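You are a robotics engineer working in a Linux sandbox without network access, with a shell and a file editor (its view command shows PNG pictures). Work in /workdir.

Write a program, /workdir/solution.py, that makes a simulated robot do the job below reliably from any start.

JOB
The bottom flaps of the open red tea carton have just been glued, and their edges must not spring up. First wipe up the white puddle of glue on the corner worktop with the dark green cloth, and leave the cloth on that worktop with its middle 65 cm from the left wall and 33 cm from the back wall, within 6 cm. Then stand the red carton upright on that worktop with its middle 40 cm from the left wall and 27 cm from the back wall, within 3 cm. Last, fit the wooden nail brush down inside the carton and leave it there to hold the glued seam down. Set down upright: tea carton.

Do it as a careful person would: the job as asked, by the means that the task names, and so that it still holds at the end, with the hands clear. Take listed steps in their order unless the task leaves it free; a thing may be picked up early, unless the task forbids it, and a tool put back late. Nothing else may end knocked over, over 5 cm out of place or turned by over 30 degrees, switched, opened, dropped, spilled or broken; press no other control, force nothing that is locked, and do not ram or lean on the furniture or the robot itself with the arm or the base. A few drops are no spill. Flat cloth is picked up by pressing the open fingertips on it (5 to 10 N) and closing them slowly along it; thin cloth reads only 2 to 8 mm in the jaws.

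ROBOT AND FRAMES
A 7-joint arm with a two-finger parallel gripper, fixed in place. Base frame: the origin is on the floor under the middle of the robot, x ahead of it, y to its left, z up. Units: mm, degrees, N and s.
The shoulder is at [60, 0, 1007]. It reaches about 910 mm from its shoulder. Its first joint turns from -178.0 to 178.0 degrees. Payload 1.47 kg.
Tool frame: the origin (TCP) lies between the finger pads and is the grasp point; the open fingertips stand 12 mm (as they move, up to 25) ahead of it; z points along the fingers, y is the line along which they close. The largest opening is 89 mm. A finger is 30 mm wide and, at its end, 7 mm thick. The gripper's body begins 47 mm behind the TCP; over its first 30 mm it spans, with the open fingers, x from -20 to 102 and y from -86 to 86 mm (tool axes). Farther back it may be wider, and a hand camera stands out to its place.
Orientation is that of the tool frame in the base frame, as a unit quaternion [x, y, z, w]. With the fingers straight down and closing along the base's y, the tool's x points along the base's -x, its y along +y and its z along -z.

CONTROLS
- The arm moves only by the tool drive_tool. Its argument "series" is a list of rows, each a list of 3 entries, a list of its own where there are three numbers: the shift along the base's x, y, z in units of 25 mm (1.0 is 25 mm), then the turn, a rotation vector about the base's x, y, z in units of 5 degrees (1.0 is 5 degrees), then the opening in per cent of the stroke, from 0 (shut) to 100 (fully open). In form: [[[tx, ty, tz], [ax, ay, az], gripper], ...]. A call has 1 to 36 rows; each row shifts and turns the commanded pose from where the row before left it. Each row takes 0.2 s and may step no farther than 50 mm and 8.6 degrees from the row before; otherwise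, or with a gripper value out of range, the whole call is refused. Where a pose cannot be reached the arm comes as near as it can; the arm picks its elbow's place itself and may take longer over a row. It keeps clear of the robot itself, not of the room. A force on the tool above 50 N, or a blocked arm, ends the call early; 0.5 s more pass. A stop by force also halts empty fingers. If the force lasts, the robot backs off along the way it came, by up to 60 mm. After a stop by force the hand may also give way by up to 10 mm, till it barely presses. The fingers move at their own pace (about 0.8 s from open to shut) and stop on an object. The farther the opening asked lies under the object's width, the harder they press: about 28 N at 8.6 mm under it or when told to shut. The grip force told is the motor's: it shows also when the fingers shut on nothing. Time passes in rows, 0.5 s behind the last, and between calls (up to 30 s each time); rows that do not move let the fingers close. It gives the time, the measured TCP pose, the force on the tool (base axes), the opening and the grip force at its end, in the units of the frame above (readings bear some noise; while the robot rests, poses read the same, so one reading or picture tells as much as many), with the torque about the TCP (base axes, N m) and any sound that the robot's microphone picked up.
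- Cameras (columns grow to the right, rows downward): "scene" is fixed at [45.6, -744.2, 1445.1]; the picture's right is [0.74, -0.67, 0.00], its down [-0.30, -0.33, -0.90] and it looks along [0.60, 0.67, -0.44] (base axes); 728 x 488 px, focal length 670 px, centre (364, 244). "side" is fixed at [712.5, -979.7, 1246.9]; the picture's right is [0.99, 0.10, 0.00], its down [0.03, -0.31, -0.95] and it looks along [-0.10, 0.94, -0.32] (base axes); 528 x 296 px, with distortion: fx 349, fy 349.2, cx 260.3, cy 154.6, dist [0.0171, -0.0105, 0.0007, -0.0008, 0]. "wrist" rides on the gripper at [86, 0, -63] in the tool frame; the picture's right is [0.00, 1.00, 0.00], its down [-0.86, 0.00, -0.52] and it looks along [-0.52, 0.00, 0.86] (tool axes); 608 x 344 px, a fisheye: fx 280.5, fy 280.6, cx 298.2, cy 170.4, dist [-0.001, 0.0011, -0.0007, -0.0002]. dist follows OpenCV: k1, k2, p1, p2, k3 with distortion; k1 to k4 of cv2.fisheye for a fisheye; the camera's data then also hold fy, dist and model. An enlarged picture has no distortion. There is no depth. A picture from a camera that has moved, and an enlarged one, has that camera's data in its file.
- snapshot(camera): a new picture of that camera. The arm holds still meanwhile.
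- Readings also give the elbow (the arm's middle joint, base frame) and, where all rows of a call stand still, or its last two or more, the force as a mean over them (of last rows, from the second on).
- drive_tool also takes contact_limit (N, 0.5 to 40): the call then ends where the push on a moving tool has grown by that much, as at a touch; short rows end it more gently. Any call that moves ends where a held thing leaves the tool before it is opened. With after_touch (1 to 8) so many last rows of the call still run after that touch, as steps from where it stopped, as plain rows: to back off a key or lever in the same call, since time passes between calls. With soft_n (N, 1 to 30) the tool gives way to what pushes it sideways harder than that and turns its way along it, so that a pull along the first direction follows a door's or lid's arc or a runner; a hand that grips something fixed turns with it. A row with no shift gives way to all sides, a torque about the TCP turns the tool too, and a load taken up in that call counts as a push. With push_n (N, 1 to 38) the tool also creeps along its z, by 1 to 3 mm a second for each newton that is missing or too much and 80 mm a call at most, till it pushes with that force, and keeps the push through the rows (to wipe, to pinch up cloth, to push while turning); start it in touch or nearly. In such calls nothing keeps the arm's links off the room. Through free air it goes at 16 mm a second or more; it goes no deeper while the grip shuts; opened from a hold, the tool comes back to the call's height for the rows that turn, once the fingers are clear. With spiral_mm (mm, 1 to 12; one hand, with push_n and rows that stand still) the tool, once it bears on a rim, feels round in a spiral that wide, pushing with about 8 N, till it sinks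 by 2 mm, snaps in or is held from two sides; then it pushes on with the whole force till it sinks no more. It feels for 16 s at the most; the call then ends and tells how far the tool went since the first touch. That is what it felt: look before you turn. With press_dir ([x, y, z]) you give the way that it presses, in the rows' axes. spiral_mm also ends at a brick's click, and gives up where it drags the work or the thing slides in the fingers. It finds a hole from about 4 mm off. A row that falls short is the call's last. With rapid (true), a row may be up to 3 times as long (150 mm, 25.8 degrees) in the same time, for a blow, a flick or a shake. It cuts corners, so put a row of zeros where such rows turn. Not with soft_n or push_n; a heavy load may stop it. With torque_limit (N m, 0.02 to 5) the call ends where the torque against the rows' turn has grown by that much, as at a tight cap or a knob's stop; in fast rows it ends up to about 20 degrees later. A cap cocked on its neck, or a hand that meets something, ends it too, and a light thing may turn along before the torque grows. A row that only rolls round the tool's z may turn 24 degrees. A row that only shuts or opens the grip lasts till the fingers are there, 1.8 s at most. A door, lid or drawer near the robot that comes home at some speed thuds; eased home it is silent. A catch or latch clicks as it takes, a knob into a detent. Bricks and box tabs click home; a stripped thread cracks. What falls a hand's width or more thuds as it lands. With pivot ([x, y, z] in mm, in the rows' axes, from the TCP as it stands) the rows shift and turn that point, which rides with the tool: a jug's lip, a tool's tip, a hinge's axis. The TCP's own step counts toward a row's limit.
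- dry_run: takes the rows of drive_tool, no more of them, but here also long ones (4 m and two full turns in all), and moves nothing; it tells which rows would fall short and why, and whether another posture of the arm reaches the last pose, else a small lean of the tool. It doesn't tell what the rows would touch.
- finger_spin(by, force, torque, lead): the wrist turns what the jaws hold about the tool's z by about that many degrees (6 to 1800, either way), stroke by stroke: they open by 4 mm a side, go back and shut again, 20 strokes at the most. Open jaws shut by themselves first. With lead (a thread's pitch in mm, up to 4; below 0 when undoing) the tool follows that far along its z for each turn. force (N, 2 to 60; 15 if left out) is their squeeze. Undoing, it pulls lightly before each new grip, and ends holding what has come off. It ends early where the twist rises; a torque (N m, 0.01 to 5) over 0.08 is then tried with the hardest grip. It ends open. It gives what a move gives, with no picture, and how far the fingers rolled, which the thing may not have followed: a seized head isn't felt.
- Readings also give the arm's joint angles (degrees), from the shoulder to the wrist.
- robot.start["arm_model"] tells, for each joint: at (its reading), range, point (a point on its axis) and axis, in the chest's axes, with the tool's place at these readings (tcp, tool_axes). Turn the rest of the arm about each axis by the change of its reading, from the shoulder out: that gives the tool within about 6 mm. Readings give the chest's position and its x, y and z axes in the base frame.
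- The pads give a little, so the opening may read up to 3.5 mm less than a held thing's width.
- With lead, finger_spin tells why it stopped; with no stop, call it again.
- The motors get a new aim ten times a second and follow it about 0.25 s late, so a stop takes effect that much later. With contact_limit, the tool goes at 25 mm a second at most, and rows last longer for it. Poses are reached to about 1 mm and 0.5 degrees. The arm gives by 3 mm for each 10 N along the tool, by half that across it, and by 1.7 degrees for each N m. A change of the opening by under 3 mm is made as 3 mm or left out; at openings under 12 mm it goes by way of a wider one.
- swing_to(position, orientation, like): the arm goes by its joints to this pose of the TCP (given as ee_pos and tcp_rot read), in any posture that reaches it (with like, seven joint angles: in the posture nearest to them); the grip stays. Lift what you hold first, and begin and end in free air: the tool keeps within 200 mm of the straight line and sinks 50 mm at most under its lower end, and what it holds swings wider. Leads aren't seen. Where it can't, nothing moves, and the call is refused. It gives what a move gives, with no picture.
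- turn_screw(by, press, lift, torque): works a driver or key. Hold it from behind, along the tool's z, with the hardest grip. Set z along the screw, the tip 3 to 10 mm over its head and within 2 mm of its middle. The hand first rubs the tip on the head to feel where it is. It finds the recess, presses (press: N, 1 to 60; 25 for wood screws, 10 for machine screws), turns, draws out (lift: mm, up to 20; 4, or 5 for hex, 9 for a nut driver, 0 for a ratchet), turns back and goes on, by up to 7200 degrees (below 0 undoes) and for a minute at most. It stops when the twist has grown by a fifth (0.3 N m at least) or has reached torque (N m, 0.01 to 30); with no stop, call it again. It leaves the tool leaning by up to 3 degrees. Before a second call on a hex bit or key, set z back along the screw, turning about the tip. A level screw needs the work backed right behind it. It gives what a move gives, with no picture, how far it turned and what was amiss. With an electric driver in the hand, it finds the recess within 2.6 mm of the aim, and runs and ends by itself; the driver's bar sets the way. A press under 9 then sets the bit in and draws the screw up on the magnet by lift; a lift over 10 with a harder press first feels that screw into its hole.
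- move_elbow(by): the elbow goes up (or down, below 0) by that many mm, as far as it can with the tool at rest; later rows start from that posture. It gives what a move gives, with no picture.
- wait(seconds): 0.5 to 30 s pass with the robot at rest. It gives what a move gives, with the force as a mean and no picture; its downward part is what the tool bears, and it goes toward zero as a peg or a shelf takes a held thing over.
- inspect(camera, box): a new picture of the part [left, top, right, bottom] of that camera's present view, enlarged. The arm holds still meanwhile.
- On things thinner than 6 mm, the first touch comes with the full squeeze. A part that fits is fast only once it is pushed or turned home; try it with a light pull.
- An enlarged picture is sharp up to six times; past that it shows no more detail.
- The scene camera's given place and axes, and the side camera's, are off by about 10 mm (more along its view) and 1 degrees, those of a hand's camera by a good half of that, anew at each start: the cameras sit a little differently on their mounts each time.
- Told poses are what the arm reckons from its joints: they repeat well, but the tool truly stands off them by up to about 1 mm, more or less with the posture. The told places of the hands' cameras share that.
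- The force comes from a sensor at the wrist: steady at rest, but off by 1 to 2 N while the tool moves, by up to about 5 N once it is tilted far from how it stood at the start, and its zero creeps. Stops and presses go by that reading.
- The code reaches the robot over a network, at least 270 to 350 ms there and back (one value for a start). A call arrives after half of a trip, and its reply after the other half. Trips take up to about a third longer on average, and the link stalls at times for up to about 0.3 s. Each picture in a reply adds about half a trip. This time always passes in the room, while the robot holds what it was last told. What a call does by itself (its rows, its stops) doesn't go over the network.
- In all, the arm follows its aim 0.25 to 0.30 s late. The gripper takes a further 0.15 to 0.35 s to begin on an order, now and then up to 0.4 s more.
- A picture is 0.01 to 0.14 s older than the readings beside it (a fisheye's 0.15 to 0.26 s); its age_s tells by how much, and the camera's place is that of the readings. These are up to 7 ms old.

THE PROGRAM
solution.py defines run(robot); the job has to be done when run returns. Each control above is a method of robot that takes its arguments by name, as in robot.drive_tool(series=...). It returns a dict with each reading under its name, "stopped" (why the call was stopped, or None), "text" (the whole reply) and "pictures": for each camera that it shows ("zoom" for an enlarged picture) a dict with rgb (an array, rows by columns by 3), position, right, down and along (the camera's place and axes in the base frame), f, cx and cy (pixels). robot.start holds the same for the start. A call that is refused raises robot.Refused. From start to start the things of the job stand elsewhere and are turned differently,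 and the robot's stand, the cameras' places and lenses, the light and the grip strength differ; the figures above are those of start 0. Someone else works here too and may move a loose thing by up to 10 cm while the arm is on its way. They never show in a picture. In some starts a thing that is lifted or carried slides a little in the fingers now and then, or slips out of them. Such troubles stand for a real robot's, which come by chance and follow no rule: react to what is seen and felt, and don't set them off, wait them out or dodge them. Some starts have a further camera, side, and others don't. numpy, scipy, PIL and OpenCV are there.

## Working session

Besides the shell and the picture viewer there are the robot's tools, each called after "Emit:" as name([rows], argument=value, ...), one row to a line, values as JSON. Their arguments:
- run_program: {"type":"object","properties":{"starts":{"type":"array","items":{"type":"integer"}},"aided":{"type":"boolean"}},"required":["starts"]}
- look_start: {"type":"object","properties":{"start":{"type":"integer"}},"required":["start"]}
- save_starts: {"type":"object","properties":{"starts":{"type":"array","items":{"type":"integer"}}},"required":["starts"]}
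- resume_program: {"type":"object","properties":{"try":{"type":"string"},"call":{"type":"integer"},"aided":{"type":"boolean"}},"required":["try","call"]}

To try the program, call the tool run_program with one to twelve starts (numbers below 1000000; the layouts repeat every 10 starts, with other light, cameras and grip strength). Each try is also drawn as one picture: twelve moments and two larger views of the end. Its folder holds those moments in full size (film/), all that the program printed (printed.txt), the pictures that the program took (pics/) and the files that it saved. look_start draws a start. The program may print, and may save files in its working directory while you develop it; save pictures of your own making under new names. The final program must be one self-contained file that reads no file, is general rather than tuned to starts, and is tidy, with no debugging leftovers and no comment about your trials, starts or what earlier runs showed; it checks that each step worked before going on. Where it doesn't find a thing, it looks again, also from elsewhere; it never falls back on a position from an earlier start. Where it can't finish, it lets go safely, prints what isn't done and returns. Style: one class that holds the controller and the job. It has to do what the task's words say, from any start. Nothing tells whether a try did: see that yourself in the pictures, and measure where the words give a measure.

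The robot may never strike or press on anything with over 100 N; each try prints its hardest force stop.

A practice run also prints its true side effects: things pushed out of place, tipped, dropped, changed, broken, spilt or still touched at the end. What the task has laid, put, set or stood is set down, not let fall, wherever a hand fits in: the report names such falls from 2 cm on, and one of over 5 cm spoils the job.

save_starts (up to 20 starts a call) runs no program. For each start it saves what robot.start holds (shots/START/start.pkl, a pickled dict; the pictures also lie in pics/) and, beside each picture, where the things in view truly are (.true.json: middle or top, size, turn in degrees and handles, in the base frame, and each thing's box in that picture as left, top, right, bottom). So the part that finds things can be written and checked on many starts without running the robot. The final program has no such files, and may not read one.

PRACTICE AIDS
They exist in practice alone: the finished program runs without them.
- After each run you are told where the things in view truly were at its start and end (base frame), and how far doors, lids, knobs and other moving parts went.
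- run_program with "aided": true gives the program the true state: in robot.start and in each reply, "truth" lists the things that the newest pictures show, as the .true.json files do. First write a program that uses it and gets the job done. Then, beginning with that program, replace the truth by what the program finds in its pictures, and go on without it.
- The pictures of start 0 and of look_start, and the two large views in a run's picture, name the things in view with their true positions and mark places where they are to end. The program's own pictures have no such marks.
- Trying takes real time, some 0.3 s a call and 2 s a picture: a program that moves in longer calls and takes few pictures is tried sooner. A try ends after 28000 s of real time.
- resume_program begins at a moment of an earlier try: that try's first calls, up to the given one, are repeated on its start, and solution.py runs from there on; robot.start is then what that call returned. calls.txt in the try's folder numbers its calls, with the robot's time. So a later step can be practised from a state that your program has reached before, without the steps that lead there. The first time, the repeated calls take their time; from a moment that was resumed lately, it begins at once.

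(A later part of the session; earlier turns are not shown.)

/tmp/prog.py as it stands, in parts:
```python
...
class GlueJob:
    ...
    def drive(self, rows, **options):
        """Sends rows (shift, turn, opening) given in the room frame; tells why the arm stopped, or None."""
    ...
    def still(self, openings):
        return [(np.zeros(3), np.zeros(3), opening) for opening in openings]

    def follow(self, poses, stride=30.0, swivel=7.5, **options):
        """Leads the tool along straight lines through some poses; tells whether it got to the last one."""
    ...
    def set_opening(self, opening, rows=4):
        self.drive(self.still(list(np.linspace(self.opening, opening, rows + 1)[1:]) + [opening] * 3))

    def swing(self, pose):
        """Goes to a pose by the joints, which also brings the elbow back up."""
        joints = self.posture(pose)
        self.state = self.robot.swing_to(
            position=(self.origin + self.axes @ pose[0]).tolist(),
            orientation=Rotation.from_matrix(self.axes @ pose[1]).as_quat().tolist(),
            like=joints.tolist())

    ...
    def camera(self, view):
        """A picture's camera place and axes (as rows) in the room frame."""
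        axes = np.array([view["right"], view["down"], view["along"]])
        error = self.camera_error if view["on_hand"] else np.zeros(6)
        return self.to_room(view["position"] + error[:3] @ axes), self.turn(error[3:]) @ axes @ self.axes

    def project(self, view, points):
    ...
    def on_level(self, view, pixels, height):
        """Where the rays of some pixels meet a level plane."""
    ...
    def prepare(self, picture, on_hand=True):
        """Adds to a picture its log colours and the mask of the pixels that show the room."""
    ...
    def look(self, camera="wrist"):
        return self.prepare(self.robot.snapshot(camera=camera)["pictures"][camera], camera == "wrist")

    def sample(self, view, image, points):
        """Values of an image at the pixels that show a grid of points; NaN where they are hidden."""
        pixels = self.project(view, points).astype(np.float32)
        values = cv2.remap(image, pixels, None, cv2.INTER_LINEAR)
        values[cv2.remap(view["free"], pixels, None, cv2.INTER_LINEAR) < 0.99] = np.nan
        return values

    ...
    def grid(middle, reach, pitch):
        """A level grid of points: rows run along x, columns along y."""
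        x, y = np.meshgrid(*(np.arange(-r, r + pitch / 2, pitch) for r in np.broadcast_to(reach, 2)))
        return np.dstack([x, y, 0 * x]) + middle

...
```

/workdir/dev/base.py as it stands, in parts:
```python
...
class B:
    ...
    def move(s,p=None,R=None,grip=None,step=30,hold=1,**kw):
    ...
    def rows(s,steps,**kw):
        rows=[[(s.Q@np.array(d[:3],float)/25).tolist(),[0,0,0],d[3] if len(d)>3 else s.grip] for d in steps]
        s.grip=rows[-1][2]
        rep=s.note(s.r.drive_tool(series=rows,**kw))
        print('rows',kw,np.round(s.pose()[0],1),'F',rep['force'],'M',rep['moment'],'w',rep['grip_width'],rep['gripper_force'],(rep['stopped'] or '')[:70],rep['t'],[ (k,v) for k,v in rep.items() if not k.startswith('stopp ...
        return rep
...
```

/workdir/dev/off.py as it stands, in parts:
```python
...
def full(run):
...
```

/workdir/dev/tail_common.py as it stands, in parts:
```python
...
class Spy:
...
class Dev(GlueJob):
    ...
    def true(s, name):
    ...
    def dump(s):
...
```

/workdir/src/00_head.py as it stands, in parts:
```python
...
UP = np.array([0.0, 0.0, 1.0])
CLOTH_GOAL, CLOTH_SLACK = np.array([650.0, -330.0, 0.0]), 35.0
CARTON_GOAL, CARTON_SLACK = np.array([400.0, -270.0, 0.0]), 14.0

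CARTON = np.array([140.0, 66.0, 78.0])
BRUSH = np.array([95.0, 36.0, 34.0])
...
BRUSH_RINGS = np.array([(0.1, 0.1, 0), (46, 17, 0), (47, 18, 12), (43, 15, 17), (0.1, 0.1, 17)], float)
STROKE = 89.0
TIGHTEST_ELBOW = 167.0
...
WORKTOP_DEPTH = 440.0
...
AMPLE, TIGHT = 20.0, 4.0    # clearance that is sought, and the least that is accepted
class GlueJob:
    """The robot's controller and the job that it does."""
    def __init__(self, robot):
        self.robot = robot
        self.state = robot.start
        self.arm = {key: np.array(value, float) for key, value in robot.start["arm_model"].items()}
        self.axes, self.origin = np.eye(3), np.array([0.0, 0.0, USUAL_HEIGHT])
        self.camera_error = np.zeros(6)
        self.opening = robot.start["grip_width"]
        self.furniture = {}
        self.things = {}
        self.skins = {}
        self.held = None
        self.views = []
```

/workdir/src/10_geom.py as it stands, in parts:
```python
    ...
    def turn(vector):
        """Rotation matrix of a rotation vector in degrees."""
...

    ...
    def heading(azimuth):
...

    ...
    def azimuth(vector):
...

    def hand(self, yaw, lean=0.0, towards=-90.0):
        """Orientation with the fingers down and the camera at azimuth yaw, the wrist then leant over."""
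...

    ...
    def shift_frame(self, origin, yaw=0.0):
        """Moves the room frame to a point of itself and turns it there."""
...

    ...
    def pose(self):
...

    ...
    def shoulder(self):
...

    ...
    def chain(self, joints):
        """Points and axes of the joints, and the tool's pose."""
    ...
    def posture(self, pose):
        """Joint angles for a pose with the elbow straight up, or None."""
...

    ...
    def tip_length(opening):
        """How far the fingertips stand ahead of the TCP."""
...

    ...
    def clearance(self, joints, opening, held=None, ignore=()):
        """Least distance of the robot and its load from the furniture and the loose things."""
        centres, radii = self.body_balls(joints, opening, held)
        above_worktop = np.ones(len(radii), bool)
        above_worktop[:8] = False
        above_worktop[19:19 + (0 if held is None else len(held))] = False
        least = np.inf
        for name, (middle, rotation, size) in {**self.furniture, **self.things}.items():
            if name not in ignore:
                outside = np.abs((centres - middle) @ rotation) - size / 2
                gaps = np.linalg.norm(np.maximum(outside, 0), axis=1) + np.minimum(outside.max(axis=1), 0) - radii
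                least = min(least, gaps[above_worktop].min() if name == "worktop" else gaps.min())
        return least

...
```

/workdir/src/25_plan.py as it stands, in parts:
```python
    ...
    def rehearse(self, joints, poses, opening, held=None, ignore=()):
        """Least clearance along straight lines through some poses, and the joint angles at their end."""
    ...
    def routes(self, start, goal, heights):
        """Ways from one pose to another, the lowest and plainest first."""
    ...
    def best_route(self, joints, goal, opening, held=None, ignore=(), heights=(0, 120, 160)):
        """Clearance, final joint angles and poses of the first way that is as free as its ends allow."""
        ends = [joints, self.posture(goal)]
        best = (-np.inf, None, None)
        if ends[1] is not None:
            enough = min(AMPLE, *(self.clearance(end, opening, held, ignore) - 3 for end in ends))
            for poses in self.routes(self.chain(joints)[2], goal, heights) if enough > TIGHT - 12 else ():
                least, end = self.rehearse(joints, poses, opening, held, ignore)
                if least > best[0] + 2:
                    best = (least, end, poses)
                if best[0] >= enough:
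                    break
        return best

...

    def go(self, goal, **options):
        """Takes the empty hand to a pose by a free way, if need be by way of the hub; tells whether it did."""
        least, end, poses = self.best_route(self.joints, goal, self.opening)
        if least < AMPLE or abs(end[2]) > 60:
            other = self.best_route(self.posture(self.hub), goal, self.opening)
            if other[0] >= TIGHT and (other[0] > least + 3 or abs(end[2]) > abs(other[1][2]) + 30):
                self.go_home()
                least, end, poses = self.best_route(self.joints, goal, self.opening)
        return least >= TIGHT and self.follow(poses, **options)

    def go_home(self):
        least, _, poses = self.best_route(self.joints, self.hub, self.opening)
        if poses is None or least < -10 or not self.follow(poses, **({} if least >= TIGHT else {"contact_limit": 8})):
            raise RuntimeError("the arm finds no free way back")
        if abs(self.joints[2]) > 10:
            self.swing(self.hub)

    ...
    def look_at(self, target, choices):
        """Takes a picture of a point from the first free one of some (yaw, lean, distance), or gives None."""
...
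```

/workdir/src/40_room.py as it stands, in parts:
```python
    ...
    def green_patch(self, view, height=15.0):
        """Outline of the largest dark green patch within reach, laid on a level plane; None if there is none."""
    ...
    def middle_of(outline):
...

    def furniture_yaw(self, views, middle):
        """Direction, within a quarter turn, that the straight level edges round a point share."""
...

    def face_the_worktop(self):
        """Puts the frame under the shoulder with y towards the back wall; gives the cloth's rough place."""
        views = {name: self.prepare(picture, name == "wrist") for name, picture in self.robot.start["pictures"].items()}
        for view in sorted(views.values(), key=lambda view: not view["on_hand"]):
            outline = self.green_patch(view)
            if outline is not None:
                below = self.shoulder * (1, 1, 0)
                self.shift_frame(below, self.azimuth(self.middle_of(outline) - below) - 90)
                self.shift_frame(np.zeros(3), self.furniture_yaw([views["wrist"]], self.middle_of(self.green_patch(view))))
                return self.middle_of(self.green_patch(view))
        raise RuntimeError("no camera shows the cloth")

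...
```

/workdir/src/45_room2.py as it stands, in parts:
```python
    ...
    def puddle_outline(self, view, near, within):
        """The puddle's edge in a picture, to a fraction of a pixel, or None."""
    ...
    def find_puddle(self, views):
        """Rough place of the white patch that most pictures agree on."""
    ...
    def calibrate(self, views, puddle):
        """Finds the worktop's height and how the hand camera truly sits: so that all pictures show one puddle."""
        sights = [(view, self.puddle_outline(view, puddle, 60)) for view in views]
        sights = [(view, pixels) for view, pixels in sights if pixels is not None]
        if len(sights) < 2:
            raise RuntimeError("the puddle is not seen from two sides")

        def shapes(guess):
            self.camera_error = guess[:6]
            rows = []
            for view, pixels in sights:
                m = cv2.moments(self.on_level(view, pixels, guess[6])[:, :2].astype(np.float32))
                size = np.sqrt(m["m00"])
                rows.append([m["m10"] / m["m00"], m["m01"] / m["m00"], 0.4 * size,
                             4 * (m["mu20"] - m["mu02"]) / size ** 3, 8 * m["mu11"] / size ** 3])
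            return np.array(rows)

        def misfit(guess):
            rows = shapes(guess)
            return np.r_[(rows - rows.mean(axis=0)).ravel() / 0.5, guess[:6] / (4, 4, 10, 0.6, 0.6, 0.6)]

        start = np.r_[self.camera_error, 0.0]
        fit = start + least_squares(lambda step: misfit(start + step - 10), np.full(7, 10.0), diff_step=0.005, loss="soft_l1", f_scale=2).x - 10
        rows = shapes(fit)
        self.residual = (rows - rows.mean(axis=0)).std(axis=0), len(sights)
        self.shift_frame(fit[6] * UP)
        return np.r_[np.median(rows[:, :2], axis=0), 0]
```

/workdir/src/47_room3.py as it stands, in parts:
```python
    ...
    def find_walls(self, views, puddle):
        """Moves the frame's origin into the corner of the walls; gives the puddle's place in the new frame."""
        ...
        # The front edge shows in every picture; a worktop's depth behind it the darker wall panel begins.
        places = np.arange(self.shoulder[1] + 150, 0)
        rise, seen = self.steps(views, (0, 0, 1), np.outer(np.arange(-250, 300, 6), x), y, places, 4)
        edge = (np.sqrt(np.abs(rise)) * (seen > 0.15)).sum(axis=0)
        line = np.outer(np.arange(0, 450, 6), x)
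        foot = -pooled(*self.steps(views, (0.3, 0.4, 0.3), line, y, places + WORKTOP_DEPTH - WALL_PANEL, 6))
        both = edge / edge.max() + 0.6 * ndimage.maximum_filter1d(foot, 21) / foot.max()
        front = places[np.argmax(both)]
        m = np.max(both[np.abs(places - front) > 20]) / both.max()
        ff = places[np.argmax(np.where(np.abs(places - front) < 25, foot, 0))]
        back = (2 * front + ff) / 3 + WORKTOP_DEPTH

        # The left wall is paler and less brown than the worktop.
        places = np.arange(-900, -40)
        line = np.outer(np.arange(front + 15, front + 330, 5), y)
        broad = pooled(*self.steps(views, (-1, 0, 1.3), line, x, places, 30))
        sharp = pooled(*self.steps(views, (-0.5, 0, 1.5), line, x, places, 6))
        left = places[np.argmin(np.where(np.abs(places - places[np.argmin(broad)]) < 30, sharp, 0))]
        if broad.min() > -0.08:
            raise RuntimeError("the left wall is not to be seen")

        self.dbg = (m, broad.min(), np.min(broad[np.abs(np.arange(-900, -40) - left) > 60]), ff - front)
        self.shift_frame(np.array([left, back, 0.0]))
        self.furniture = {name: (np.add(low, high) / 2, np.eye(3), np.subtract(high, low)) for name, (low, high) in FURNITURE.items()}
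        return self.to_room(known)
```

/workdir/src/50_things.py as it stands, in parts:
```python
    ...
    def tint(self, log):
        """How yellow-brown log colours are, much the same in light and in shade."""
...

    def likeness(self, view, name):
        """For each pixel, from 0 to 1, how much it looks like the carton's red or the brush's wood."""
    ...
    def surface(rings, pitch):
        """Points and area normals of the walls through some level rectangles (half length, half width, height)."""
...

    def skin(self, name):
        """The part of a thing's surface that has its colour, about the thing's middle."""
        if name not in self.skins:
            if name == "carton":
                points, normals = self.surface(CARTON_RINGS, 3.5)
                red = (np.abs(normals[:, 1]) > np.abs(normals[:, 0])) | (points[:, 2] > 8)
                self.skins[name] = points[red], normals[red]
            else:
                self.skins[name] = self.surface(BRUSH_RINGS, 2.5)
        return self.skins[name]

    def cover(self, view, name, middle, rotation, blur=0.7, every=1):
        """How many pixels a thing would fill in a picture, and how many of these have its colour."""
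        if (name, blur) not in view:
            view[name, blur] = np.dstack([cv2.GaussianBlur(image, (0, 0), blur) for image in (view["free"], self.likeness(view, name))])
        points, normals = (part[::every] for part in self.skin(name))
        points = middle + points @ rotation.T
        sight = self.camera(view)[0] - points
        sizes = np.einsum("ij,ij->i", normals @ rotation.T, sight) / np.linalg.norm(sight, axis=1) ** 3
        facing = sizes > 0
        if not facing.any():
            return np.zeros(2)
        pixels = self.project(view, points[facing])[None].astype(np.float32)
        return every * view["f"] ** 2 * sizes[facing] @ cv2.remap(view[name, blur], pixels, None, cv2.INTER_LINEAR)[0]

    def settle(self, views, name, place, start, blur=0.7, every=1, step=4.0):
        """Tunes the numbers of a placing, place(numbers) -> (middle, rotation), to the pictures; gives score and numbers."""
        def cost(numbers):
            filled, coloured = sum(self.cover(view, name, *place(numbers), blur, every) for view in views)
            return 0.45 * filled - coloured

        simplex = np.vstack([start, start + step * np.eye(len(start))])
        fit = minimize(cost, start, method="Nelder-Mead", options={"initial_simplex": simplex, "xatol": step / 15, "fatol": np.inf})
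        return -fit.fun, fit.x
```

View /workdir/view/a.png

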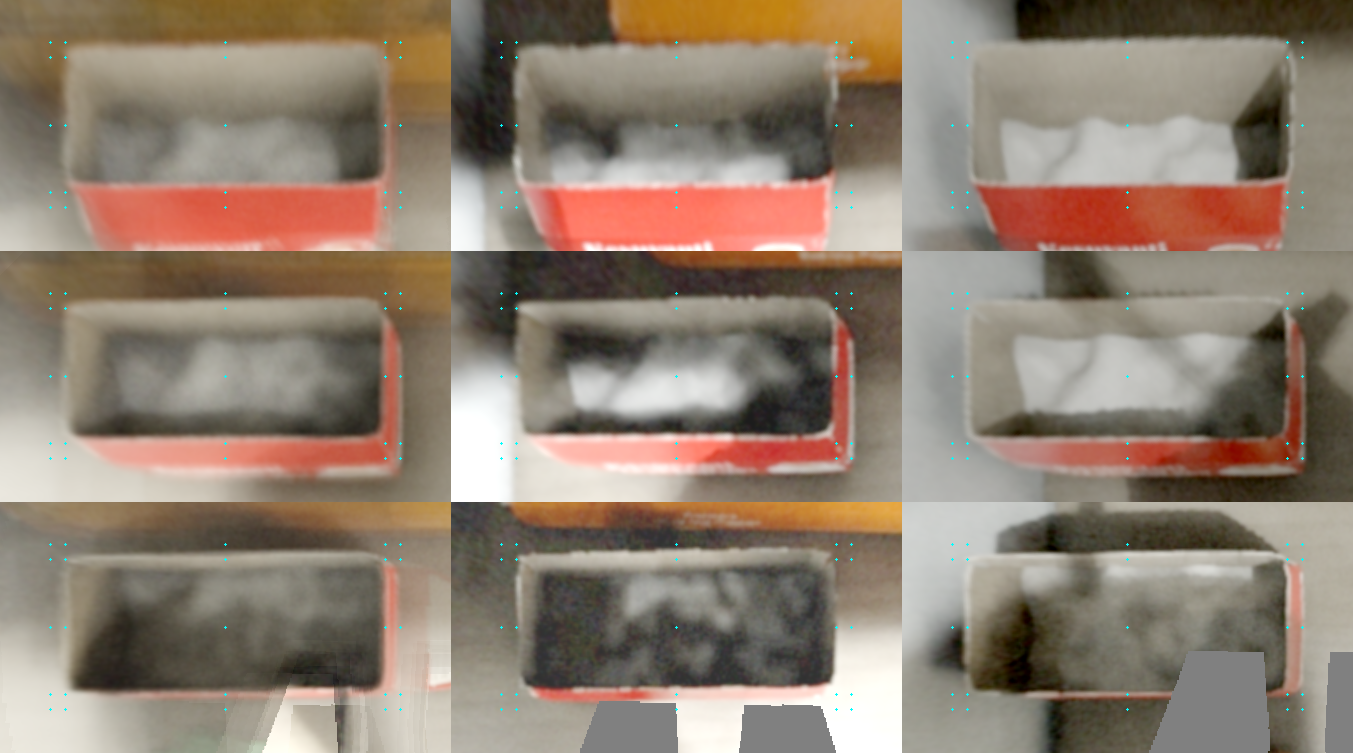

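```bash
cd /workdir && python - <<'EOF'
s=open('src/00_head.py').read()
a=s.index("CARTON = np.array"); b=s.index("STROKE = 89.0")
s=s[:a]+'''SIZES = {"carton": np.array([140.0, 66.0, 78.0]), "brush": np.array([95.0, 36.0, 34.0])}
# Level rectangles (half length, half width, height over the middle) of the carton's walls and the brush's back.
RINGS = {"carton": np.array([(69, 30, -39), (69, 32, 3), (63.5, 27.3, 41)]),
         "brush": np.array([(42, 13, 0), (46, 17, 0), (47, 18, 12), (43, 15, 17), (0.1, 0.1, 17)])}
WALL_SLOPE = 8.0        # by which the carton's end walls lean in
BRUSH_TILT = 47.0       # at which the brush goes into the carton
GRIP_WIDTHS = {"cloth": (1.5, 45), "carton": (1.2, 12), "brush": (27, 41)}
'''+s[b:]
s=s.replace("        self.views = []\n","        self.worktop_tint = None\n")
open('src/00_head.py','w').write(s)

s=open('src/10_geom.py').read()
a=s.index("        above_worktop = np.ones"); b=s.index("        least = np.inf\n        for name, (middle")
s=s[:a]+s[b:]
s=s.replace('gaps[above_worktop].min() if name == "worktop" else gaps.min()','gaps[8 if name == "worktop" else 0:].min()')
open('src/10_geom.py','w').write(s)

s=open('src/40_room.py').read()
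a=s.index("    def face_the_worktop")
s=s[:a]+'''    def face_the_worktop(self, hand_view):
        """Puts the frame under the shoulder with y towards the back wall; gives the cloth's rough place."""
        others = [self.prepare(picture, False) for name, picture in self.robot.start["pictures"].items() if name != "wrist"]
        for view in [hand_view] + others:
            outline = self.green_patch(view)
            if outline is not None:
                below = self.shoulder * (1, 1, 0)
                self.shift_frame(below, self.azimuth(self.middle_of(outline) - below) - 90)
                self.shift_frame(np.zeros(3), self.furniture_yaw([hand_view], self.middle_of(self.green_patch(view))))
                return self.middle_of(self.green_patch(view))
        raise RuntimeError("no camera shows the cloth")

    def first_views(self, cloth):
        """Comes down from the start pose, well clear of the wall cabinet, and looks ahead, right and left."""
        position, rotation = self.pose
        level = self.shoulder[2] + 45
        self.follow([(np.r_[position[:2] * 0.92, min(position[2], level)], rotation)])
        ahead = np.array([0, np.clip(cloth[1] - 50, 345, 450), level])
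        self.swing((ahead, self.hand(90, 40)))
        self.set_opening(STROKE, 1)
        views = [self.look()]
        for spot, yaw in ((ahead, 180), (ahead, 0), (ahead + (np.clip(cloth[0] + 10, -260, -60), 0, 0), 90)):
            self.follow([(spot, self.hand(yaw, 40))])
            views.append(self.look())
        return views

'''
open('src/40_room.py','w').write(s)

s=open('src/47_room3.py').read()
s=s.replace("        m = np.max(both[np.abs(places - front) > 20]) / both.max()\n","")
s=s.replace("""        ff = places[np.argmax(np.where(np.abs(places - front) < 25, foot, 0))]
        back = (2 * front + ff) / 3 + WORKTOP_DEPTH
""","""        back = (2 * front + places[np.argmax(np.where(np.abs(places - front) < 25, foot, 0))]) / 3 + WORKTOP_DEPTH
""")
a=s.index("        self.dbg"); b=s.index("        self.shift_frame(np.array([left")
s=s[:a]+s[b:]
s+='''    def survey(self):
        """Measures the room, the hand camera's error and where the loose things lie; gives the puddle's outline."""
        views = [self.prepare(self.robot.start["pictures"]["wrist"])]
        views += self.first_views(self.face_the_worktop(views[0]))
        puddle = self.find_puddle(views)
        if puddle is None:
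            for offset in ((120, 0, -40), (240, 0, -40)):
                self.follow([(self.pose[0] * (0, 1, 0) + (offset[0] - 180, 0, self.shoulder[2] + offset[2]), self.hand(90, 30))])
                views.append(self.look())
            puddle = self.find_puddle(views)
        if puddle is None:
            raise RuntimeError("the puddle is not to be seen")
        puddle = self.find_walls(views, self.calibrate(views, puddle))
        self.note_things(views)
        for yaw, lean in ((215, 10), (165, 15), (90, 25), (15, 15), (-35, 10)):
            view = self.look_at(puddle, [(yaw, lean + more, 175 + 2 * more, -90) for more in (0, 10, -8)])
            views += [view] if view else []
        puddle = self.find_walls(views, self.calibrate(views, puddle))
        self.note_things(views[:5])
        edges = ((view, self.puddle_outline(view, puddle, 60)) for view in views[::-1])
        return next(self.on_level(view, pixels, 0) for view, pixels in edges if pixels is not None)

'''
open('src/47_room3.py','w').write(s)
s=open('src/45_room2.py').read()
s=s.replace("        self.residual = (rows - rows.mean(axis=0)).std(axis=0), len(sights)\n","")
open('src/45_room2.py','w').write(s)

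s=open('src/50_things.py').read()
a=s.index("    def skin(")
s=s[:a]+'''    def skin(self, name):
        """The part of a thing's surface that has its colour, about the thing's middle."""
        if name not in self.skins:
            points, normals = self.surface(RINGS[name], SIZES[name][0] / 39)
            label = (name == "carton") & (np.abs(normals[:, 0]) > np.abs(normals[:, 1])) & (points[:, 2] < 8)
            self.skins[name] = points[~label], normals[~label]
        return self.skins[name]

    def layers(self, view, name, blur):
        """A picture's free pixels and its likeness to a thing, blurred."""
        if (name, blur) not in view:
            view[name, blur] = cv2.GaussianBlur(np.dstack([view["free"], self.likeness(view, name)]), (0, 0), blur)
        return view[name, blur]

    def cover(self, view, name, placing, blur=0.6, every=1):
        """How many pixels a thing's colour would fill: in all, in free sight, and where the picture has that colour."""
        points, normals = (part[::every] for part in self.skin(name))
        points = placing[0] + points @ placing[1].T
        sight = self.camera(view)[0] - points
        sizes = np.einsum("ij,ij->i", normals @ placing[1].T, sight) / np.linalg.norm(sight, axis=1) ** 3
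        sizes, points = every * view["f"] ** 2 * sizes[sizes > 0], points[sizes > 0]
        if not len(points):
            return np.array([1.0, 0.0, 0.0])
        pixels = self.project(view, points)[None].astype(np.float32)
        return np.r_[sizes.sum(), sizes @ cv2.remap(self.layers(view, name, blur), pixels, None, cv2.INTER_LINEAR)[0]]

    def settle(self, view, name, place, start, rough=False):
        """Tunes the numbers of a placing, place(numbers) -> (middle, rotation), to a picture; gives score and numbers."""
        blur, every, step = (2.5, 3, 14.0) if rough else (0.6, 1, 3.0)

        def cost(numbers):
            whole, free, coloured = self.cover(view, name, place(numbers), blur, every)
            return 0.45 * free + 0.1 * (whole - free) - coloured

        simplex = np.vstack([start, start + step * np.eye(len(start))])
        fit = minimize(cost, start, method="Nelder-Mead", options={"initial_simplex": simplex, "xatol": step / 10, "fatol": np.inf})
        return -fit.fun, fit.x

    def patches(self, view, name):
        """Middles and pixel counts of the largest patches over the worktop that have a thing's colour."""
        mask = (self.layers(view, name, 0.6)[..., 1] > 0.5).astype(np.uint8)
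        _, labels, stats, centres = cv2.connectedComponentsWithStats(mask)
        found = []
        for index in 1 + np.argsort(-stats[1:, cv2.CC_STAT_AREA])[:8]:
            middle = self.on_level(view, centres[index], 0.6 * SIZES[name][2])
            if stats[index, cv2.CC_STAT_AREA] < 60 or not (0 < middle[0] < 860 and -470 < middle[1] < -40):
                continue
            patch = labels == index
            around = ndimage.binary_dilation(patch, iterations=7) & ~ndimage.binary_dilation(patch, iterations=3)
            stain = np.median(view["log"][patch, 0]) < np.percentile(view["log"][around, 0], 35) + 0.15
            if name == "carton" or not stain:
                found.append((middle, stats[index, cv2.CC_STAT_AREA]))
        return found[:3]

    def locate(self, view, name):
        """(quality from 0 to 1, middle, rotation) of the carton or the brush as a picture shows it, or None."""
        def resting(roll):
            height = SIZES[name][2 if roll % 180 == 0 else 1] / 2
            return lambda x: (np.array([x[0], x[1], height]), self.turn(x[2] * UP) @ self.turn((roll, 0, 0)))

        best = None
        for middle, area in self.patches(view, name):
            if name == "carton":
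                middle = middle + 28 * self.heading(self.azimuth(middle - self.camera(view)[0]))
            starts = [np.r_[middle[:2], yaw] for yaw in (0, 45, 90, 135)]
            if name in self.things:
                starts.append(np.r_[self.things[name][0][:2], self.azimuth(self.things[name][1][:, 0])])
            _, start = max((self.settle(view, name, resting(0), start, rough=True) for start in starts), key=lambda fit: fit[0])
            for roll in (0,) if name == "carton" else (0, 90, -90, 180):
                place = resting(roll)
                numbers = self.settle(view, name, place, self.settle(view, name, place, start, rough=True)[1])[1]
                whole, free, coloured = self.cover(view, name, place(numbers))
                quality = coloured / max(free + max(area - coloured, 0), 1) * min(1, 0.15 + free / whole) - 0.03 * (roll != 0)
                if best is None or quality > best[0]:
                    best = (quality, *place(numbers))
        return best

    def locate_cloth(self, view):
        """(quality from 0 to 1, middle, rotation, size) of the cloth as a picture shows it, or None."""
        outline = self.green_patch(view)
        if outline is None:
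            return None
        points = np.c_[outline, np.full(len(outline), 15)][None]
        hidden = np.isnan(self.sample(dict(view, free=cv2.erode(view["free"], np.ones((7, 7)), borderValue=0)), view["free"], points))
        _, size, yaw = cv2.minAreaRect(outline)
        return 1 - 2 * hidden.mean(), self.middle_of(outline) + 18 * UP, self.turn(yaw * UP), np.r_[np.multiply(size, 0.9), 36]

    def note(self, name, views, least):
        """Notes where a thing lies from the picture that shows it best; tells whether one shows it well enough."""
        fits = [self.locate_cloth(view) if name == "cloth" else self.locate(view, name) for view in views if view]
        fit = max(filter(None, fits), key=lambda fit: fit[0], default=None)
        if fit is None or fit[0] < least:
            return False
        self.things[name] = fit[1:] if name == "cloth" else (*fit[1:], SIZES[name])
        return True

    def note_things(self, views):
        for name in ("cloth", "carton", "brush"):
            self.note(name, views, 0.45)

    def close_views(self, name):
        """(yaw, lean, distance) of the hand for a good look at a thing, the best first."""
        if name != "carton":
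            return [(yaw, lean, 225) for lean in (30, 40, 20) for yaw in (90, 120, 60, 150)]
        square = self.azimuth(self.things[name][1][:, 1]) % 180
        return [(square + more, lean, 235) for lean in (52, 45) for more in (0, 15, -15, 30, -30, 50, -50)]

    def find(self, name):
        """Looks closely at a thing where it was last seen, then all over the worktop; gives middle and rotation."""
        self.set_opening(STROKE, 1)
        overviews = [(250, -250), (550, -300), (130, -220), (400, -200), (720, -280)]
        for _ in range(8):
            if name in self.things:
                expected = self.things[name][0]
                view = self.look_at(expected, self.close_views(name))
                if self.note(name, [view], 0.55):
                    if np.linalg.norm(self.things[name][0] - expected) < 45:
                        return self.things[name][:2]
                    continue
            while overviews and not self.note(name, [self.overview(overviews.pop(0))], 0.45):
                pass
        raise RuntimeError(f"the {name} is not to be found")

    def overview(self, spot):
        return self.look_at(np.r_[spot, 0], [(yaw, lean, 310) for lean in (48, 38) for yaw in (90, 115, 65)])

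    def has_moved(self, name):
        """Takes a last look from where the hand is about to grasp; notes the new place if the thing has left its own."""
        view, before = self.look(), self.things[name]
        if name == "carton":
            _, free, coloured = self.cover(view, name, before)
            seen = sum(area for _, area in self.patches(view, name))
            if coloured > 0.3 * free - 60 and seen < 2.5 * free + 250:
                return False
            self.note(name, [view], 0.45)
            return True
        if not self.note(name, [view], 0.55):
            return True
        return np.linalg.norm(self.things[name][0] - before[0]) > (20 if name == "cloth" else 5)

'''
open('src/50_things.py','w').write(s)
EOF
cat > src/60_grip.py <<'EOF'
    # ------------------------------------------------------------------ taking and leaving things

    @staticmethod
    def raised(pose, by):
        return pose[0] + by * UP, pose[1]

    @staticmethod
    def backed(pose, by):
        return pose[0] - by * pose[1][:, 2], pose[1]

    @staticmethod
    def relative(pose, placing):
        """A thing's placing as seen from the tool at a pose."""
        return (placing[0] - pose[0]) @ pose[1], pose[1].T @ placing[1]

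    @staticmethod
    def pose_for(placing, in_hand):
        """The tool's pose that brings a held thing to a placing."""
        rotation = placing[1] @ in_hand[1].T
        return placing[0] - rotation @ in_hand[0], rotation

    def load(self, name, in_hand):
        """Balls that stand for a held thing. Their radius is below 0, as a load needs less room than the arm."""
        if name == "cloth":
            return np.array([(x, 0, 12, 28) for x in (-30, 0, 30)], float)
        points = np.array(list(itertools.product(np.linspace(-0.5, 0.5, 7), (-0.5, 0, 0.5), (-0.5, 0.5)))) * SIZES[name]
        return np.c_[in_hand[0] + points @ in_hand[1].T, np.full(len(points), -6)]

    def holds(self, name):
        low, high = GRIP_WIDTHS[name]
        return low < self.state["grip_width"] < high

    def choose(self, name, options, opening):
        """The first of some plans with ample room, else the roomiest; None if none can be done.

        A plan is a dict: "ready" and "grip" are the poses before and at the grasp, "in_hand" is the thing's placing
        in the tool's frame, "lift" the rise after the grasp, and "over" the pose to which the thing is carried.
        """
        def standing_room(plan):
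            checks = [(plan["ready"], None, ()), (plan["grip"], None, (name,)),
                      (plan["over"], self.load(name, plan["in_hand"]), (name,))]
            rooms = [-np.inf if joints is None else self.clearance(joints, opening, held, ignore)
                     for joints, held, ignore in ((self.posture(pose), held, ignore) for pose, held, ignore in checks)]
            return min(AMPLE, rooms[0] + 8, *rooms[1:])

        best, most = None, TIGHT
        home = self.posture(self.hub)
        for room, plan in sorted(((standing_room(plan), plan) for plan in options), key=lambda item: -item[0])[:12]:
            if room <= most + (0 if best is None else 3):
                break
            joints = self.best_route(home, plan["ready"], opening)[1]
            if joints is not None:
                near, joints = self.rehearse(joints, [plan["grip"], self.raised(plan["grip"], plan["lift"])], opening, None, (name,))
                room = min(room, near)
            if joints is not None:
                held = self.load(name, plan["in_hand"])
                room = min(room, self.best_route(joints, plan["over"], opening / 2, held, (name,), plan["heights"])[0])
                if room > most:
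                    best, most = plan, room
        return best

    def reach(self, name, plan, opening):
        """Brings the open hand to a plan's pose before the grasp; tells whether the thing is still there."""
        self.set_opening(opening, 1)
        if not self.go(plan["ready"], then=([plan["grip"]], (name,))):
            self.withdraw()
            return False
        return not self.has_moved(name)

    def lift(self, name, plan):
        """Lifts what the fingers have shut on; lets go again if that is not the thing."""
        if self.holds(name):
            self.held = name
            self.follow([self.raised(self.pose, plan["lift"])], stride=6)
        if self.held and self.holds(name):
            self.things.pop(name)
            return True
        self.let_go(name)
        return False

    def carry(self, name, goal, in_hand, heights):
        """Carries the held thing to a pose; tells whether it is there. If it slips out, the hand draws back."""
        for _ in range(3):
            least, _, poses = self.best_route(self.joints, goal, self.state["grip_width"], self.load(name, in_hand), (), heights)
            if least < 0:
                break
            arrived = self.follow(poses, stride=18, swivel=5)
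            if not self.holds(name):
                break
            if arrived:
                return True
        self.put_down(name, in_hand)
        return False

    def put_down(self, name, in_hand):
        """Lowers the held thing till it rests, lets go and draws back. Notes where it should now be."""
        if self.holds(name):
            position, rotation = self.pose
            balls = self.load(name, in_hand)
            gap = np.min((position + balls[:, :3] @ rotation.T)[:, 2] - np.maximum(balls[:, 3], 0))
            self.follow([self.raised(self.pose, -max(gap, 0) - 7)], stride=4 if name == "cloth" else 2, contact_limit=3)
        position, rotation = self.pose
        size = SIZES.get(name, np.array([120, 120, 44]))
        middle, yaw = position + rotation @ in_hand[0], self.azimuth(rotation @ in_hand[1][:, 0])
        self.things[name] = (np.r_[middle[:2], size[2] / 2], self.turn(yaw * UP), size)
        self.let_go(name)

    def let_go(self, name):
        self.set_opening({"cloth": 72, "carton": 24, "brush": 54}[name], 10 if name == "cloth" else 4)
        self.held = None
        self.withdraw()

    def withdraw(self):
        """Draws the hand back from the things, along its fingers or straight up, as far as there is room."""
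        start = self.pose
        ways = [move(start, by) for by in (65, 50, 35, 20) for move in (self.backed, self.raised)]
        rooms = [self.rehearse(self.joints, [way], self.opening, None, tuple(self.things))[0] for way in ways]
        enough = min(TIGHT, self.clearance(self.joints, self.opening, None, tuple(self.things)) - 1)
        way = next((way for way, room in zip(ways, rooms) if room >= enough), None)
        if way is not None:
            self.follow([way], stride=8)

EOF
cat > src/70_cloth.py <<'EOF'
    # ------------------------------------------------------------------ the glue and the cloth

    def take_cloth(self, next_spot):
        """Presses the open fingertips on the cloth and pinches it up; tells whether it hangs in the hand."""
        middle = self.find("cloth")[0] * (1, 1, 0)
        plan = self.choose("cloth", [
            {"ready": (middle + 90 * UP, self.hand(yaw)), "grip": (middle + 28 * UP, self.hand(yaw)), "lift": 45,
             "in_hand": (np.zeros(3), np.eye(3)), "over": (next_spot + 75 * UP, self.hand(90)), "heights": (0, 110)}
            for yaw in (90, 60, 120, 30, 150, 0, 180, -30, 210)], 67)
        if plan is None:
            raise RuntimeError("the hand has no room to take the cloth")
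        if not self.reach("cloth", plan, 67):
            return False
        self.follow([(middle + 68 * UP, plan["grip"][1])])
        self.follow([(middle + 16 * UP, plan["grip"][1])], stride=3, contact_limit=5)
        self.drive(self.still([67] * 3 + list(np.linspace(64, 0, 20)) + [0] * 3), push_n=7)
        return self.lift("cloth", plan)

    def wiping_lanes(self, glue):
        """Corners of a path that covers the glue to and fro, lengthwise, crosswise and lengthwise again."""
        low, high = glue.min(axis=0)[:2] - 8, glue.max(axis=0)[:2] + 8
        low[1] = max(low[1], 50 - WORKTOP_DEPTH)
        corners = []
        for along in (0, 1, 0):
            across = 1 - along
            lanes = np.linspace(low[across] + 8, high[across] - 8, int(np.ceil((high - low)[across] / 24)))
            ends = [low[along], high[along]]
            if corners:
                lanes = sorted(lanes, key=lambda lane: abs(lane - corners[-1][across]))
                ends.sort(key=lambda end: abs(end - corners[-1][along]))
            for index, lane in enumerate(lanes):
                for end in ends[::-1] if index % 2 else ends:
                    corners.append(np.array([end, lane, 0] if along == 0 else [lane, end, 0]))
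        return corners

    def wipe(self, glue):
        """Rubs the held cloth over the glue with a steady push; tells whether it did so to the end."""
        in_hand, corners = (np.zeros(3), np.eye(3)), self.wiping_lanes(glue)

        def room(yaw):
            postures = [self.posture((corner + 35 * UP, self.hand(yaw))) for corner in corners]
            return min(-np.inf if joints is None else self.clearance(joints, 20, self.load("cloth", in_hand), ("worktop",))
                       for joints in postures)

        rotation = self.hand(max((90, 60, 120, 30, 150, 0, 180), key=lambda yaw: min(room(yaw), AMPLE)))
        middle = np.mean(corners, axis=0)
        if not self.carry("cloth", (middle + 75 * UP, rotation), in_hand, (0, 110)):
            return False
        self.follow([(middle + 20 * UP, rotation)], stride=3, contact_limit=4)
        path = [middle]
        for corner in corners + [middle]:
            path += list(np.linspace(path[-1], corner, int(np.linalg.norm(corner - path[-1]) / 16) + 2)[1:])
        stopped = self.drive([(step, np.zeros(3), 0) for step in np.diff(path, axis=0)], push_n=6)
        self.follow([(np.r_[self.pose[0][:2], 80], rotation)], stride=8)
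        if not self.holds("cloth"):
            self.put_down("cloth", in_hand)
        return not stopped and self.held is not None

    def lay_cloth(self):
        in_hand = (np.zeros(3), np.eye(3))
        if self.carry("cloth", (CLOTH_GOAL + 75 * UP, self.pose[1]), in_hand, (0, 110)):
            self.put_down("cloth", in_hand)

    def glue_left(self, puddle):
        """Points round the puddle's place that are still pale in pictures from two sides, or None if it is clean."""
        middle = self.middle_of(puddle[:, :2])
        points = self.grid(middle, np.ptp(puddle[:, :2], axis=0) / 2 + 45, 1.5)
        pale = []
        for yaws in ((90, 70, 110), (160, 20, 140)):
            view = self.look_at(middle, [(yaw, lean, 210, -90) for yaw in yaws for lean in (25, 35, 15)])
            if view:
                log = self.sample(view, view["log"], points)
                shade = log[..., 2] - self.tint(log) * 2
                usual = cv2.medianBlur(np.nan_to_num(40 * shade + 50).clip(0, 255).astype(np.uint8), 61) / 40 - 1.25
                pale.append(np.minimum(shade - usual, 4 * (np.nanmedian(self.tint(log)) - self.tint(log))))
        if not pale:
            raise RuntimeError("the wiped place cannot be looked at")
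        on_worktop = points[..., 1] > 12 - WORKTOP_DEPTH
        glue = ndimage.binary_opening((np.fmin.reduce(pale) > 0.2) & on_worktop, np.ones((2, 2)))
        return points[glue] if glue.sum() > 12 else None

    def cloth_is_in_place(self):
        return np.linalg.norm((self.find("cloth")[0] - CLOTH_GOAL)[:2]) < CLOTH_SLACK

    def wipe_up(self, puddle):
        """Wipes till no glue is seen and leaves the cloth in its place."""
        glue, wipes = puddle, 0
        for _ in range(10):
            if not self.take_cloth(CLOTH_GOAL if glue is None else glue.mean(axis=0)):
                continue
            wiped = glue is not None and self.wipe(glue)
            if self.held:
                self.lay_cloth()
            if wiped:
                glue, wipes = None, wipes + 1
            if glue is None and self.cloth_is_in_place():
                glue = self.glue_left(puddle)
                if glue is None:
                    return
                if wipes >= 3:
                    print("Not sure: after three wipes the worktop still looks pale in places.")
                    return
        raise RuntimeError("the cloth does not stay in the hand")

EOF
cat > src/80_carton.py <<'EOF'
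    # ------------------------------------------------------------------ the carton

    def carton_plans(self, middle, rotation):
        """Ways to pinch an end wall of the carton and to stand it in its place, lengthwise along the back wall."""
        yaw = self.azimuth(rotation[:, 0])
        nearest = round(yaw / 180) * 180
        for lean, final_yaw, end, side in itertools.product((24, 33, 14, 42), (nearest, yaw), (1, -1), (1, -1)):
            outwards, across = end * rotation[:, 0], side * rotation[:, 1]
            tool = self.turn(WALL_SLOPE * np.cross(outwards, UP)) @ self.hand(self.azimuth(across), lean, self.azimuth(-across))
            grip = (middle + 64 * outwards - 2 * across + (36 - 0.1 * (33 - lean)) * UP, tool)
            in_hand = self.relative(grip, (middle, rotation))
            over = self.raised(self.pose_for((CARTON_GOAL + middle[2] * UP, self.turn(final_yaw * UP)), in_hand), 18)
            yield {"ready": self.backed(grip, 52), "grip": grip, "lift": 18, "in_hand": in_hand, "over": over,
                   "heights": (0, grip[0][2] + 46)}

    def stand_carton(self):
        """Moves the carton till it is seen to stand in its place."""
        for _ in range(9):
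            middle, rotation = self.find("carton")
            if np.linalg.norm((middle - CARTON_GOAL)[:2]) < CARTON_SLACK:
                return
            plan = self.choose("carton", list(self.carton_plans(middle, rotation)), 28)
            if plan is None:
                raise RuntimeError("the hand has no room to take the carton")
            if not self.reach("carton", plan, 28):
                continue
            if not self.follow([plan["grip"]], stride=3, contact_limit=3):
                self.withdraw()
                continue
            self.set_opening(0, 8)
            if self.lift("carton", plan) and self.carry("carton", plan["over"], plan["in_hand"], plan["heights"]):
                self.put_down("carton", plan["in_hand"])
        raise RuntimeError("the carton does not get to its place")

EOF
cat > src/85_brush.py <<'EOF'
    # ------------------------------------------------------------------ the brush

    def entry(self, in_hand, outwards, depth=1.0):
        """The tool's pose with the brush slanting into the carton, its held end up and towards outwards.

        At depth 0 the brush hangs just over the mouth; at 1 it is as low as the fingers, which are too wide for
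        the mouth, let it go.
        """
        level = np.column_stack([outwards, np.cross(UP, outwards), UP])
        rotation = self.turn(BRUSH_TILT * np.cross(outwards, UP)) @ level
        corner = rotation @ (SIZES["brush"] / 2 * (-1, 0, -1))
        rim = SIZES["carton"][2]
        middle = self.things["carton"][0] * (1, 1, 0) - (27 + 10 * depth) * outwards - corner
        position, tool = self.pose_for((middle, rotation), in_hand)
        tips = min((position + tool @ (x, 0, self.tip_length(36)))[2] for x in (-15, 15))
        return position + ((1 - depth) * (rim + 16) + depth * max(rim + 1.5 - tips, 4)) * UP, tool

    def brush_grips(self, middle, rotation):
        """Poses that grip the brush by one end, each with the brush's placing in the hand (its x to the held end)."""
        height = 10 if rotation[2, 2] > 0.5 else 2
        for lean, end, side in itertools.product((15, 25, 5, 35, -8), (1, -1), (1, -1)):
            outwards = end * rotation[:, 0]
            tool = self.hand(self.azimuth(side * outwards), lean, self.azimuth(outwards))
            grip = self.backed((middle + 34 * outwards + height * UP, tool), self.tip_length(36) - 8)
            yield grip, self.relative(grip, (middle, self.turn(self.azimuth(outwards) * UP)))

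    def brush_plans(self, middle, rotation):
        for grip, in_hand in self.brush_grips(middle, rotation):
            for way in (1, -1):
                yield {"ready": self.backed(grip, 45), "grip": grip, "lift": 22, "in_hand": in_hand, "way": way,
                       "over": self.entry(in_hand, way * self.things["carton"][1][:, 0], 0), "heights": (0, 110, 150)}

    def take_brush(self, plan):
        if not self.reach("brush", plan, 58):
            return False
        if not self.follow([plan["grip"]], stride=3, contact_limit=3):
            self.withdraw()
            return False
        self.set_opening(22, 8)
        return self.lift("brush", plan)

    def brush_in_hand(self, view, in_hand):
        """The brush's placing in the hand as a picture shows it; it may have slid or tipped between the pads."""
        position, rotation = self.pose

        def slid(x):
            tip = self.turn((0, x[2], 0))
            pads = np.array([0, 0, 15])
            return pads + tip @ (in_hand[0] - pads) + (x[0], 0, x[1]), tip @ in_hand[1]

        def place(x):
            middle, turned = slid(x)
            return position + rotation @ middle, rotation @ turned

        whole, free, coloured = self.cover(view, "brush", place(np.zeros(3)))
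        score, numbers = self.settle(view, "brush", place, self.settle(view, "brush", place, np.zeros(3), rough=True)[1])
        self.dbg = (numbers, score, coloured - 0.45 * free - 0.1 * (whole - free), whole, free)
        return in_hand

    def fit_brush(self):
        """Takes the brush by one end and lowers it into the carton, till it is seen to lie in there."""
        for _ in range(8):
            self.stand_carton()
            middle, rotation = self.find("brush")
            plan = self.choose("brush", list(self.brush_plans(middle, rotation)), 58)
            if plan is None:
                raise RuntimeError("the hand has no room to take the brush")
            if not (self.take_brush(plan) and self.carry("brush", plan["over"], plan["in_hand"], plan["heights"])):
                continue
            in_hand = self.brush_in_hand(self.look(), plan["in_hand"])
            outwards = plan["way"] * self.things["carton"][1][:, 0]
            self.follow([self.entry(in_hand, outwards)], stride=3, contact_limit=3)
            self.look()
            self.set_opening(46, 3)
            self.held = None
            self.withdraw()
            self.find("carton")
            return
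        raise RuntimeError("the brush does not get into the carton")

EOF
cat > src/90_job.py <<'EOF'
    # ------------------------------------------------------------------ the job

    def work(self):
        puddle = self.survey()
        self.wipe_up(puddle)
        self.stand_carton()
        self.fit_brush()
        self.go_home()


def run(robot):
    GlueJob(robot).work()
EOF
python - <<'EOF'
s=open('/workdir/src/25_plan.py').read()
a=s.index("    def go(self"); b=s.index("    def go_home")
s=s[:a]+'''    def go(self, goal, then=((), ())):
        """Takes the empty hand to a pose, by way of the hub if that leaves more room; tells whether it got there.

        then: poses that are to follow, and the things that they may touch.
        """
        def weigh(joints):
            least, end, poses = self.best_route(joints, goal, self.opening)
            if end is None:
                return -np.inf, -np.inf, None
            after = self.rehearse(end, then[0], self.opening, None, then[1])[0]
            return min(least, after, AMPLE) - max(abs(end[2]) - 50, 0) / 4, least, poses

        merit, least, poses = weigh(self.joints)
        if merit < AMPLE and weigh(self.posture(self.hub))[0] > merit + 3:
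            self.go_home()
            merit, least, poses = weigh(self.joints)
        return least >= min(TIGHT, self.clearance(self.joints, self.opening) - 2) and self.follow(poses)

'''+s[b:]
s=s.replace("for poses in self.routes(self.chain(joints)[2], goal, heights) if enough > TIGHT - 12 else ():","for poses in self.routes(self.chain(joints)[2], goal, heights):")
open('/workdir/src/25_plan.py','w').write(s)
EOF
cat > dev/tail_full.py <<'EOF'
NAMES = {'carton': 'tea box', 'brush': 'nail brush', 'cloth': 'dark green cloth'}
def fmt(x):
    if isinstance(x, np.ndarray): return str(np.round(x, 1).tolist()) if x.size < 7 else 'arr%s' % (x.shape,)
    if isinstance(x, dict): return 'view' if 'rgb' in x else '{' + ', '.join('%s:%s' % (k, fmt(v)) for k, v in x.items() if k in ('grip', 'over', 'way')) + '}'
    if isinstance(x, (tuple, list)): return '(' + ', '.join(fmt(v) for v in x[:5]) + ')' if len(x) < 8 else 'list%d' % len(x)
    return '%.2f' % x if isinstance(x, float) else str(x)
def traced(name):
    def f(s, *a, **k):
        old = s.tag; s.tag = name + (':' + a[0] if a and isinstance(a[0], str) else ''); t = time.time()
        if name not in ('locate', 'note'): log('>', s.tag)
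        try: r = getattr(GlueJob, name)(s, *a, **k)
        finally: tag = s.tag; s.tag = old
        extra = ''
        if name == 'locate': tag += ':' + a[1]; extra = r and 'yaw %.1f up %.1f' % (s.azimuth(r[2][:, 0]), r[2][2, 2])
        if name == 'find' and NAMES[a[0]] in s.robot.T: extra = 'yaw %.1f TRUE %s' % (s.azimuth(r[1][:, 0]), fmt(s.true(NAMES[a[0]])))
        if name == 'brush_in_hand': extra = fmt(getattr(s, 'dbg', ''))
        if name == 'survey': extra = 'origin %s yaw %.2f cam %s' % (fmt(s.origin), s.azimuth(s.axes[:, 0]), fmt(s.camera_error))
        log('<', tag, fmt(r), extra, 'cpu %.1f' % (time.time() - t)); return r
    return f
for n in ('survey find locate choose has_moved lift carry put_down wipe take_cloth glue_left stand_carton take_brush brush_in_hand fit_brush go_home brush_lies_inside lay_brush_aside').split():
    if hasattr(GlueJob, n): setattr(Dev, n, traced(n))
def run(robot):
    spy = Spy(robot); j = Dev(spy); spy.job = j
    try: j.work()
    except Exception: print(traceback.format_exc()[-900:])
    j.dump()
EOF
dev/build.sh full
```

```text
1175 solution.py
```

Emit:
run_program(starts=[0,1], aided=true)

```text
start 0: the program ran to its end; ended at 265 s after 90 calls; force stops 0; side effects: none; picture: runs/013_start0/film.png
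truly, at the start (base frame, mm): dark green cloth middle [552.0, 113.0, 863.0], its own corners [[598.0, 173.0, 855.0], [588.0, 162.0, 861.0], [612.0, 145.0, 855.0], [555.0, 180.0, 864.0]], 29% lying open; corner worktop top [675.0, -35.0, 850.0], turned -90.0 degrees; tea box middle [735.0, 176.0, 889.0], turned -90.0 degrees; nail brush middle [583.0, 296.0, 867.0], turned 21.0 degrees
truly, at the end (base frame, mm): dark green cloth middle [578.0, -262.0, 871.0], its own corners [[629.0, -243.0, 853.0], [614.0, -218.0, 861.0], [636.0, -231.0, 871.0], [577.0, -211.0, 854.0]], 21% lying open; corner worktop top [675.0, -35.0, 850.0], turned -90.0 degrees; tea box middle [632.0, -9.0, 889.0], turned -89.0 degrees; nail brush middle [630.0, 10.0, 870.0], turned 93.0 degrees; right black switch middle [889.0, 13.0, 999.0], turned to -6.0 degrees (shut -6.0, open 6.0); left black switch middle [889.0, 37.0, 999.0], turned to -6.0 degrees (shut -6.0, open 6.0); baking paper box middle [820.0, 150.0, 874.0], turned -90.0 degrees
truly, parts that move: right black switch turns from -6 (shut) to 6 (open) degrees: -6 at the start, -6 to -6 on the way, -6 at the end; left black switch turns from -6 (shut) to 6 (open) degrees: -6 at the start, -6 to -6 on the way, -6 at the end; night light switch turns from -8 (shut) to 8 (open) degrees: -8 at the start, -8 to -8 on the way, -8 at the end

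start 1: the program ran to its end; ended at 149 s after 51 calls; force stops 0; side effects: none; picture: runs/013_start1/film.png
truly, at the start (base frame, mm): dark green cloth middle [311.0, 470.0, 863.0], its own corners [[301.0, 545.0, 855.0], [301.0, 530.0, 861.0], [330.0, 536.0, 855.0], [265.0, 520.0, 864.0]], 29% lying open; corner worktop top [502.0, 453.0, 850.0], turned -45.0 degrees; tea box middle [410.0, 536.0, 889.0], turned -45.0 degrees; nail brush middle [179.0, 630.0, 867.0], turned -99.0 degrees
truly, at the end (base frame, mm): dark green cloth middle [596.0, 222.0, 870.0], its own corners [[545.0, 164.0, 862.0], [556.0, 175.0, 877.0], [545.0, 191.0, 855.0], [586.0, 154.0, 857.0]], 23% lying open; corner worktop top [502.0, 453.0, 850.0], turned -45.0 degrees; tea box middle [410.0, 536.0, 889.0], turned -45.0 degrees; nail brush middle [179.0, 630.0, 867.0], turned -99.0 degrees; bottle top middle [799.0, 49.0, 857.0], turned -45.0 degrees; night light switch middle [863.0, 347.0, 996.0], turned to -8.0 degrees (shut -8.0, open 8.0); night light middle [883.0, 367.0, 1020.0], turned -45.0 degrees; paper cup middle [891.0, -21.0, 886.0], turned -25.0 degrees
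truly, parts that move: right black switch turns from -6 (shut) to 6 (open) degrees: -6 at the start, -6 to -6 on the way, -6 at the end; left black switch turns from -6 (shut) to 6 (open) degrees: -6 at the start, -6 to -6 on the way, -6 at the end; night light switch turns from -8 (shut) to 8 (open) degrees: -8 at the start, -8 to -8 on the way, -8 at the end
Traceback (most recent call last):
  File "solution.py", line 1173, in run
    try: j.work()
         ~~~~~~^^
  File "solution.py", line 1107, in work
    self.wipe_up(puddle)
    ~~~~~~~~~~~~^^^^^^^^
  File "solution.py", line 973, in wipe_up
    if not self.take_cloth(CLOTH_GOAL if glue is None else glue.mean(axis=0)):
           ~~~~~~~~~~~~~~~^^^^^^^^^^^^^^^^^^^^^^^^^^^^^^^^^^^^^^^^^^^^^^^^^^^
  File "solution.py", line 1160, in f
    try: r = getattr(GlueJob, name)(s, *a, **k)
             ~~~~~~~~~~~~~~~~~~~~~~^^^^^^^^^^^^
  File "solution.py", line 895, in take_cloth
    raise RuntimeError("the hand has no room to take the cloth")
RuntimeError: the hand has no room to take the cloth
```

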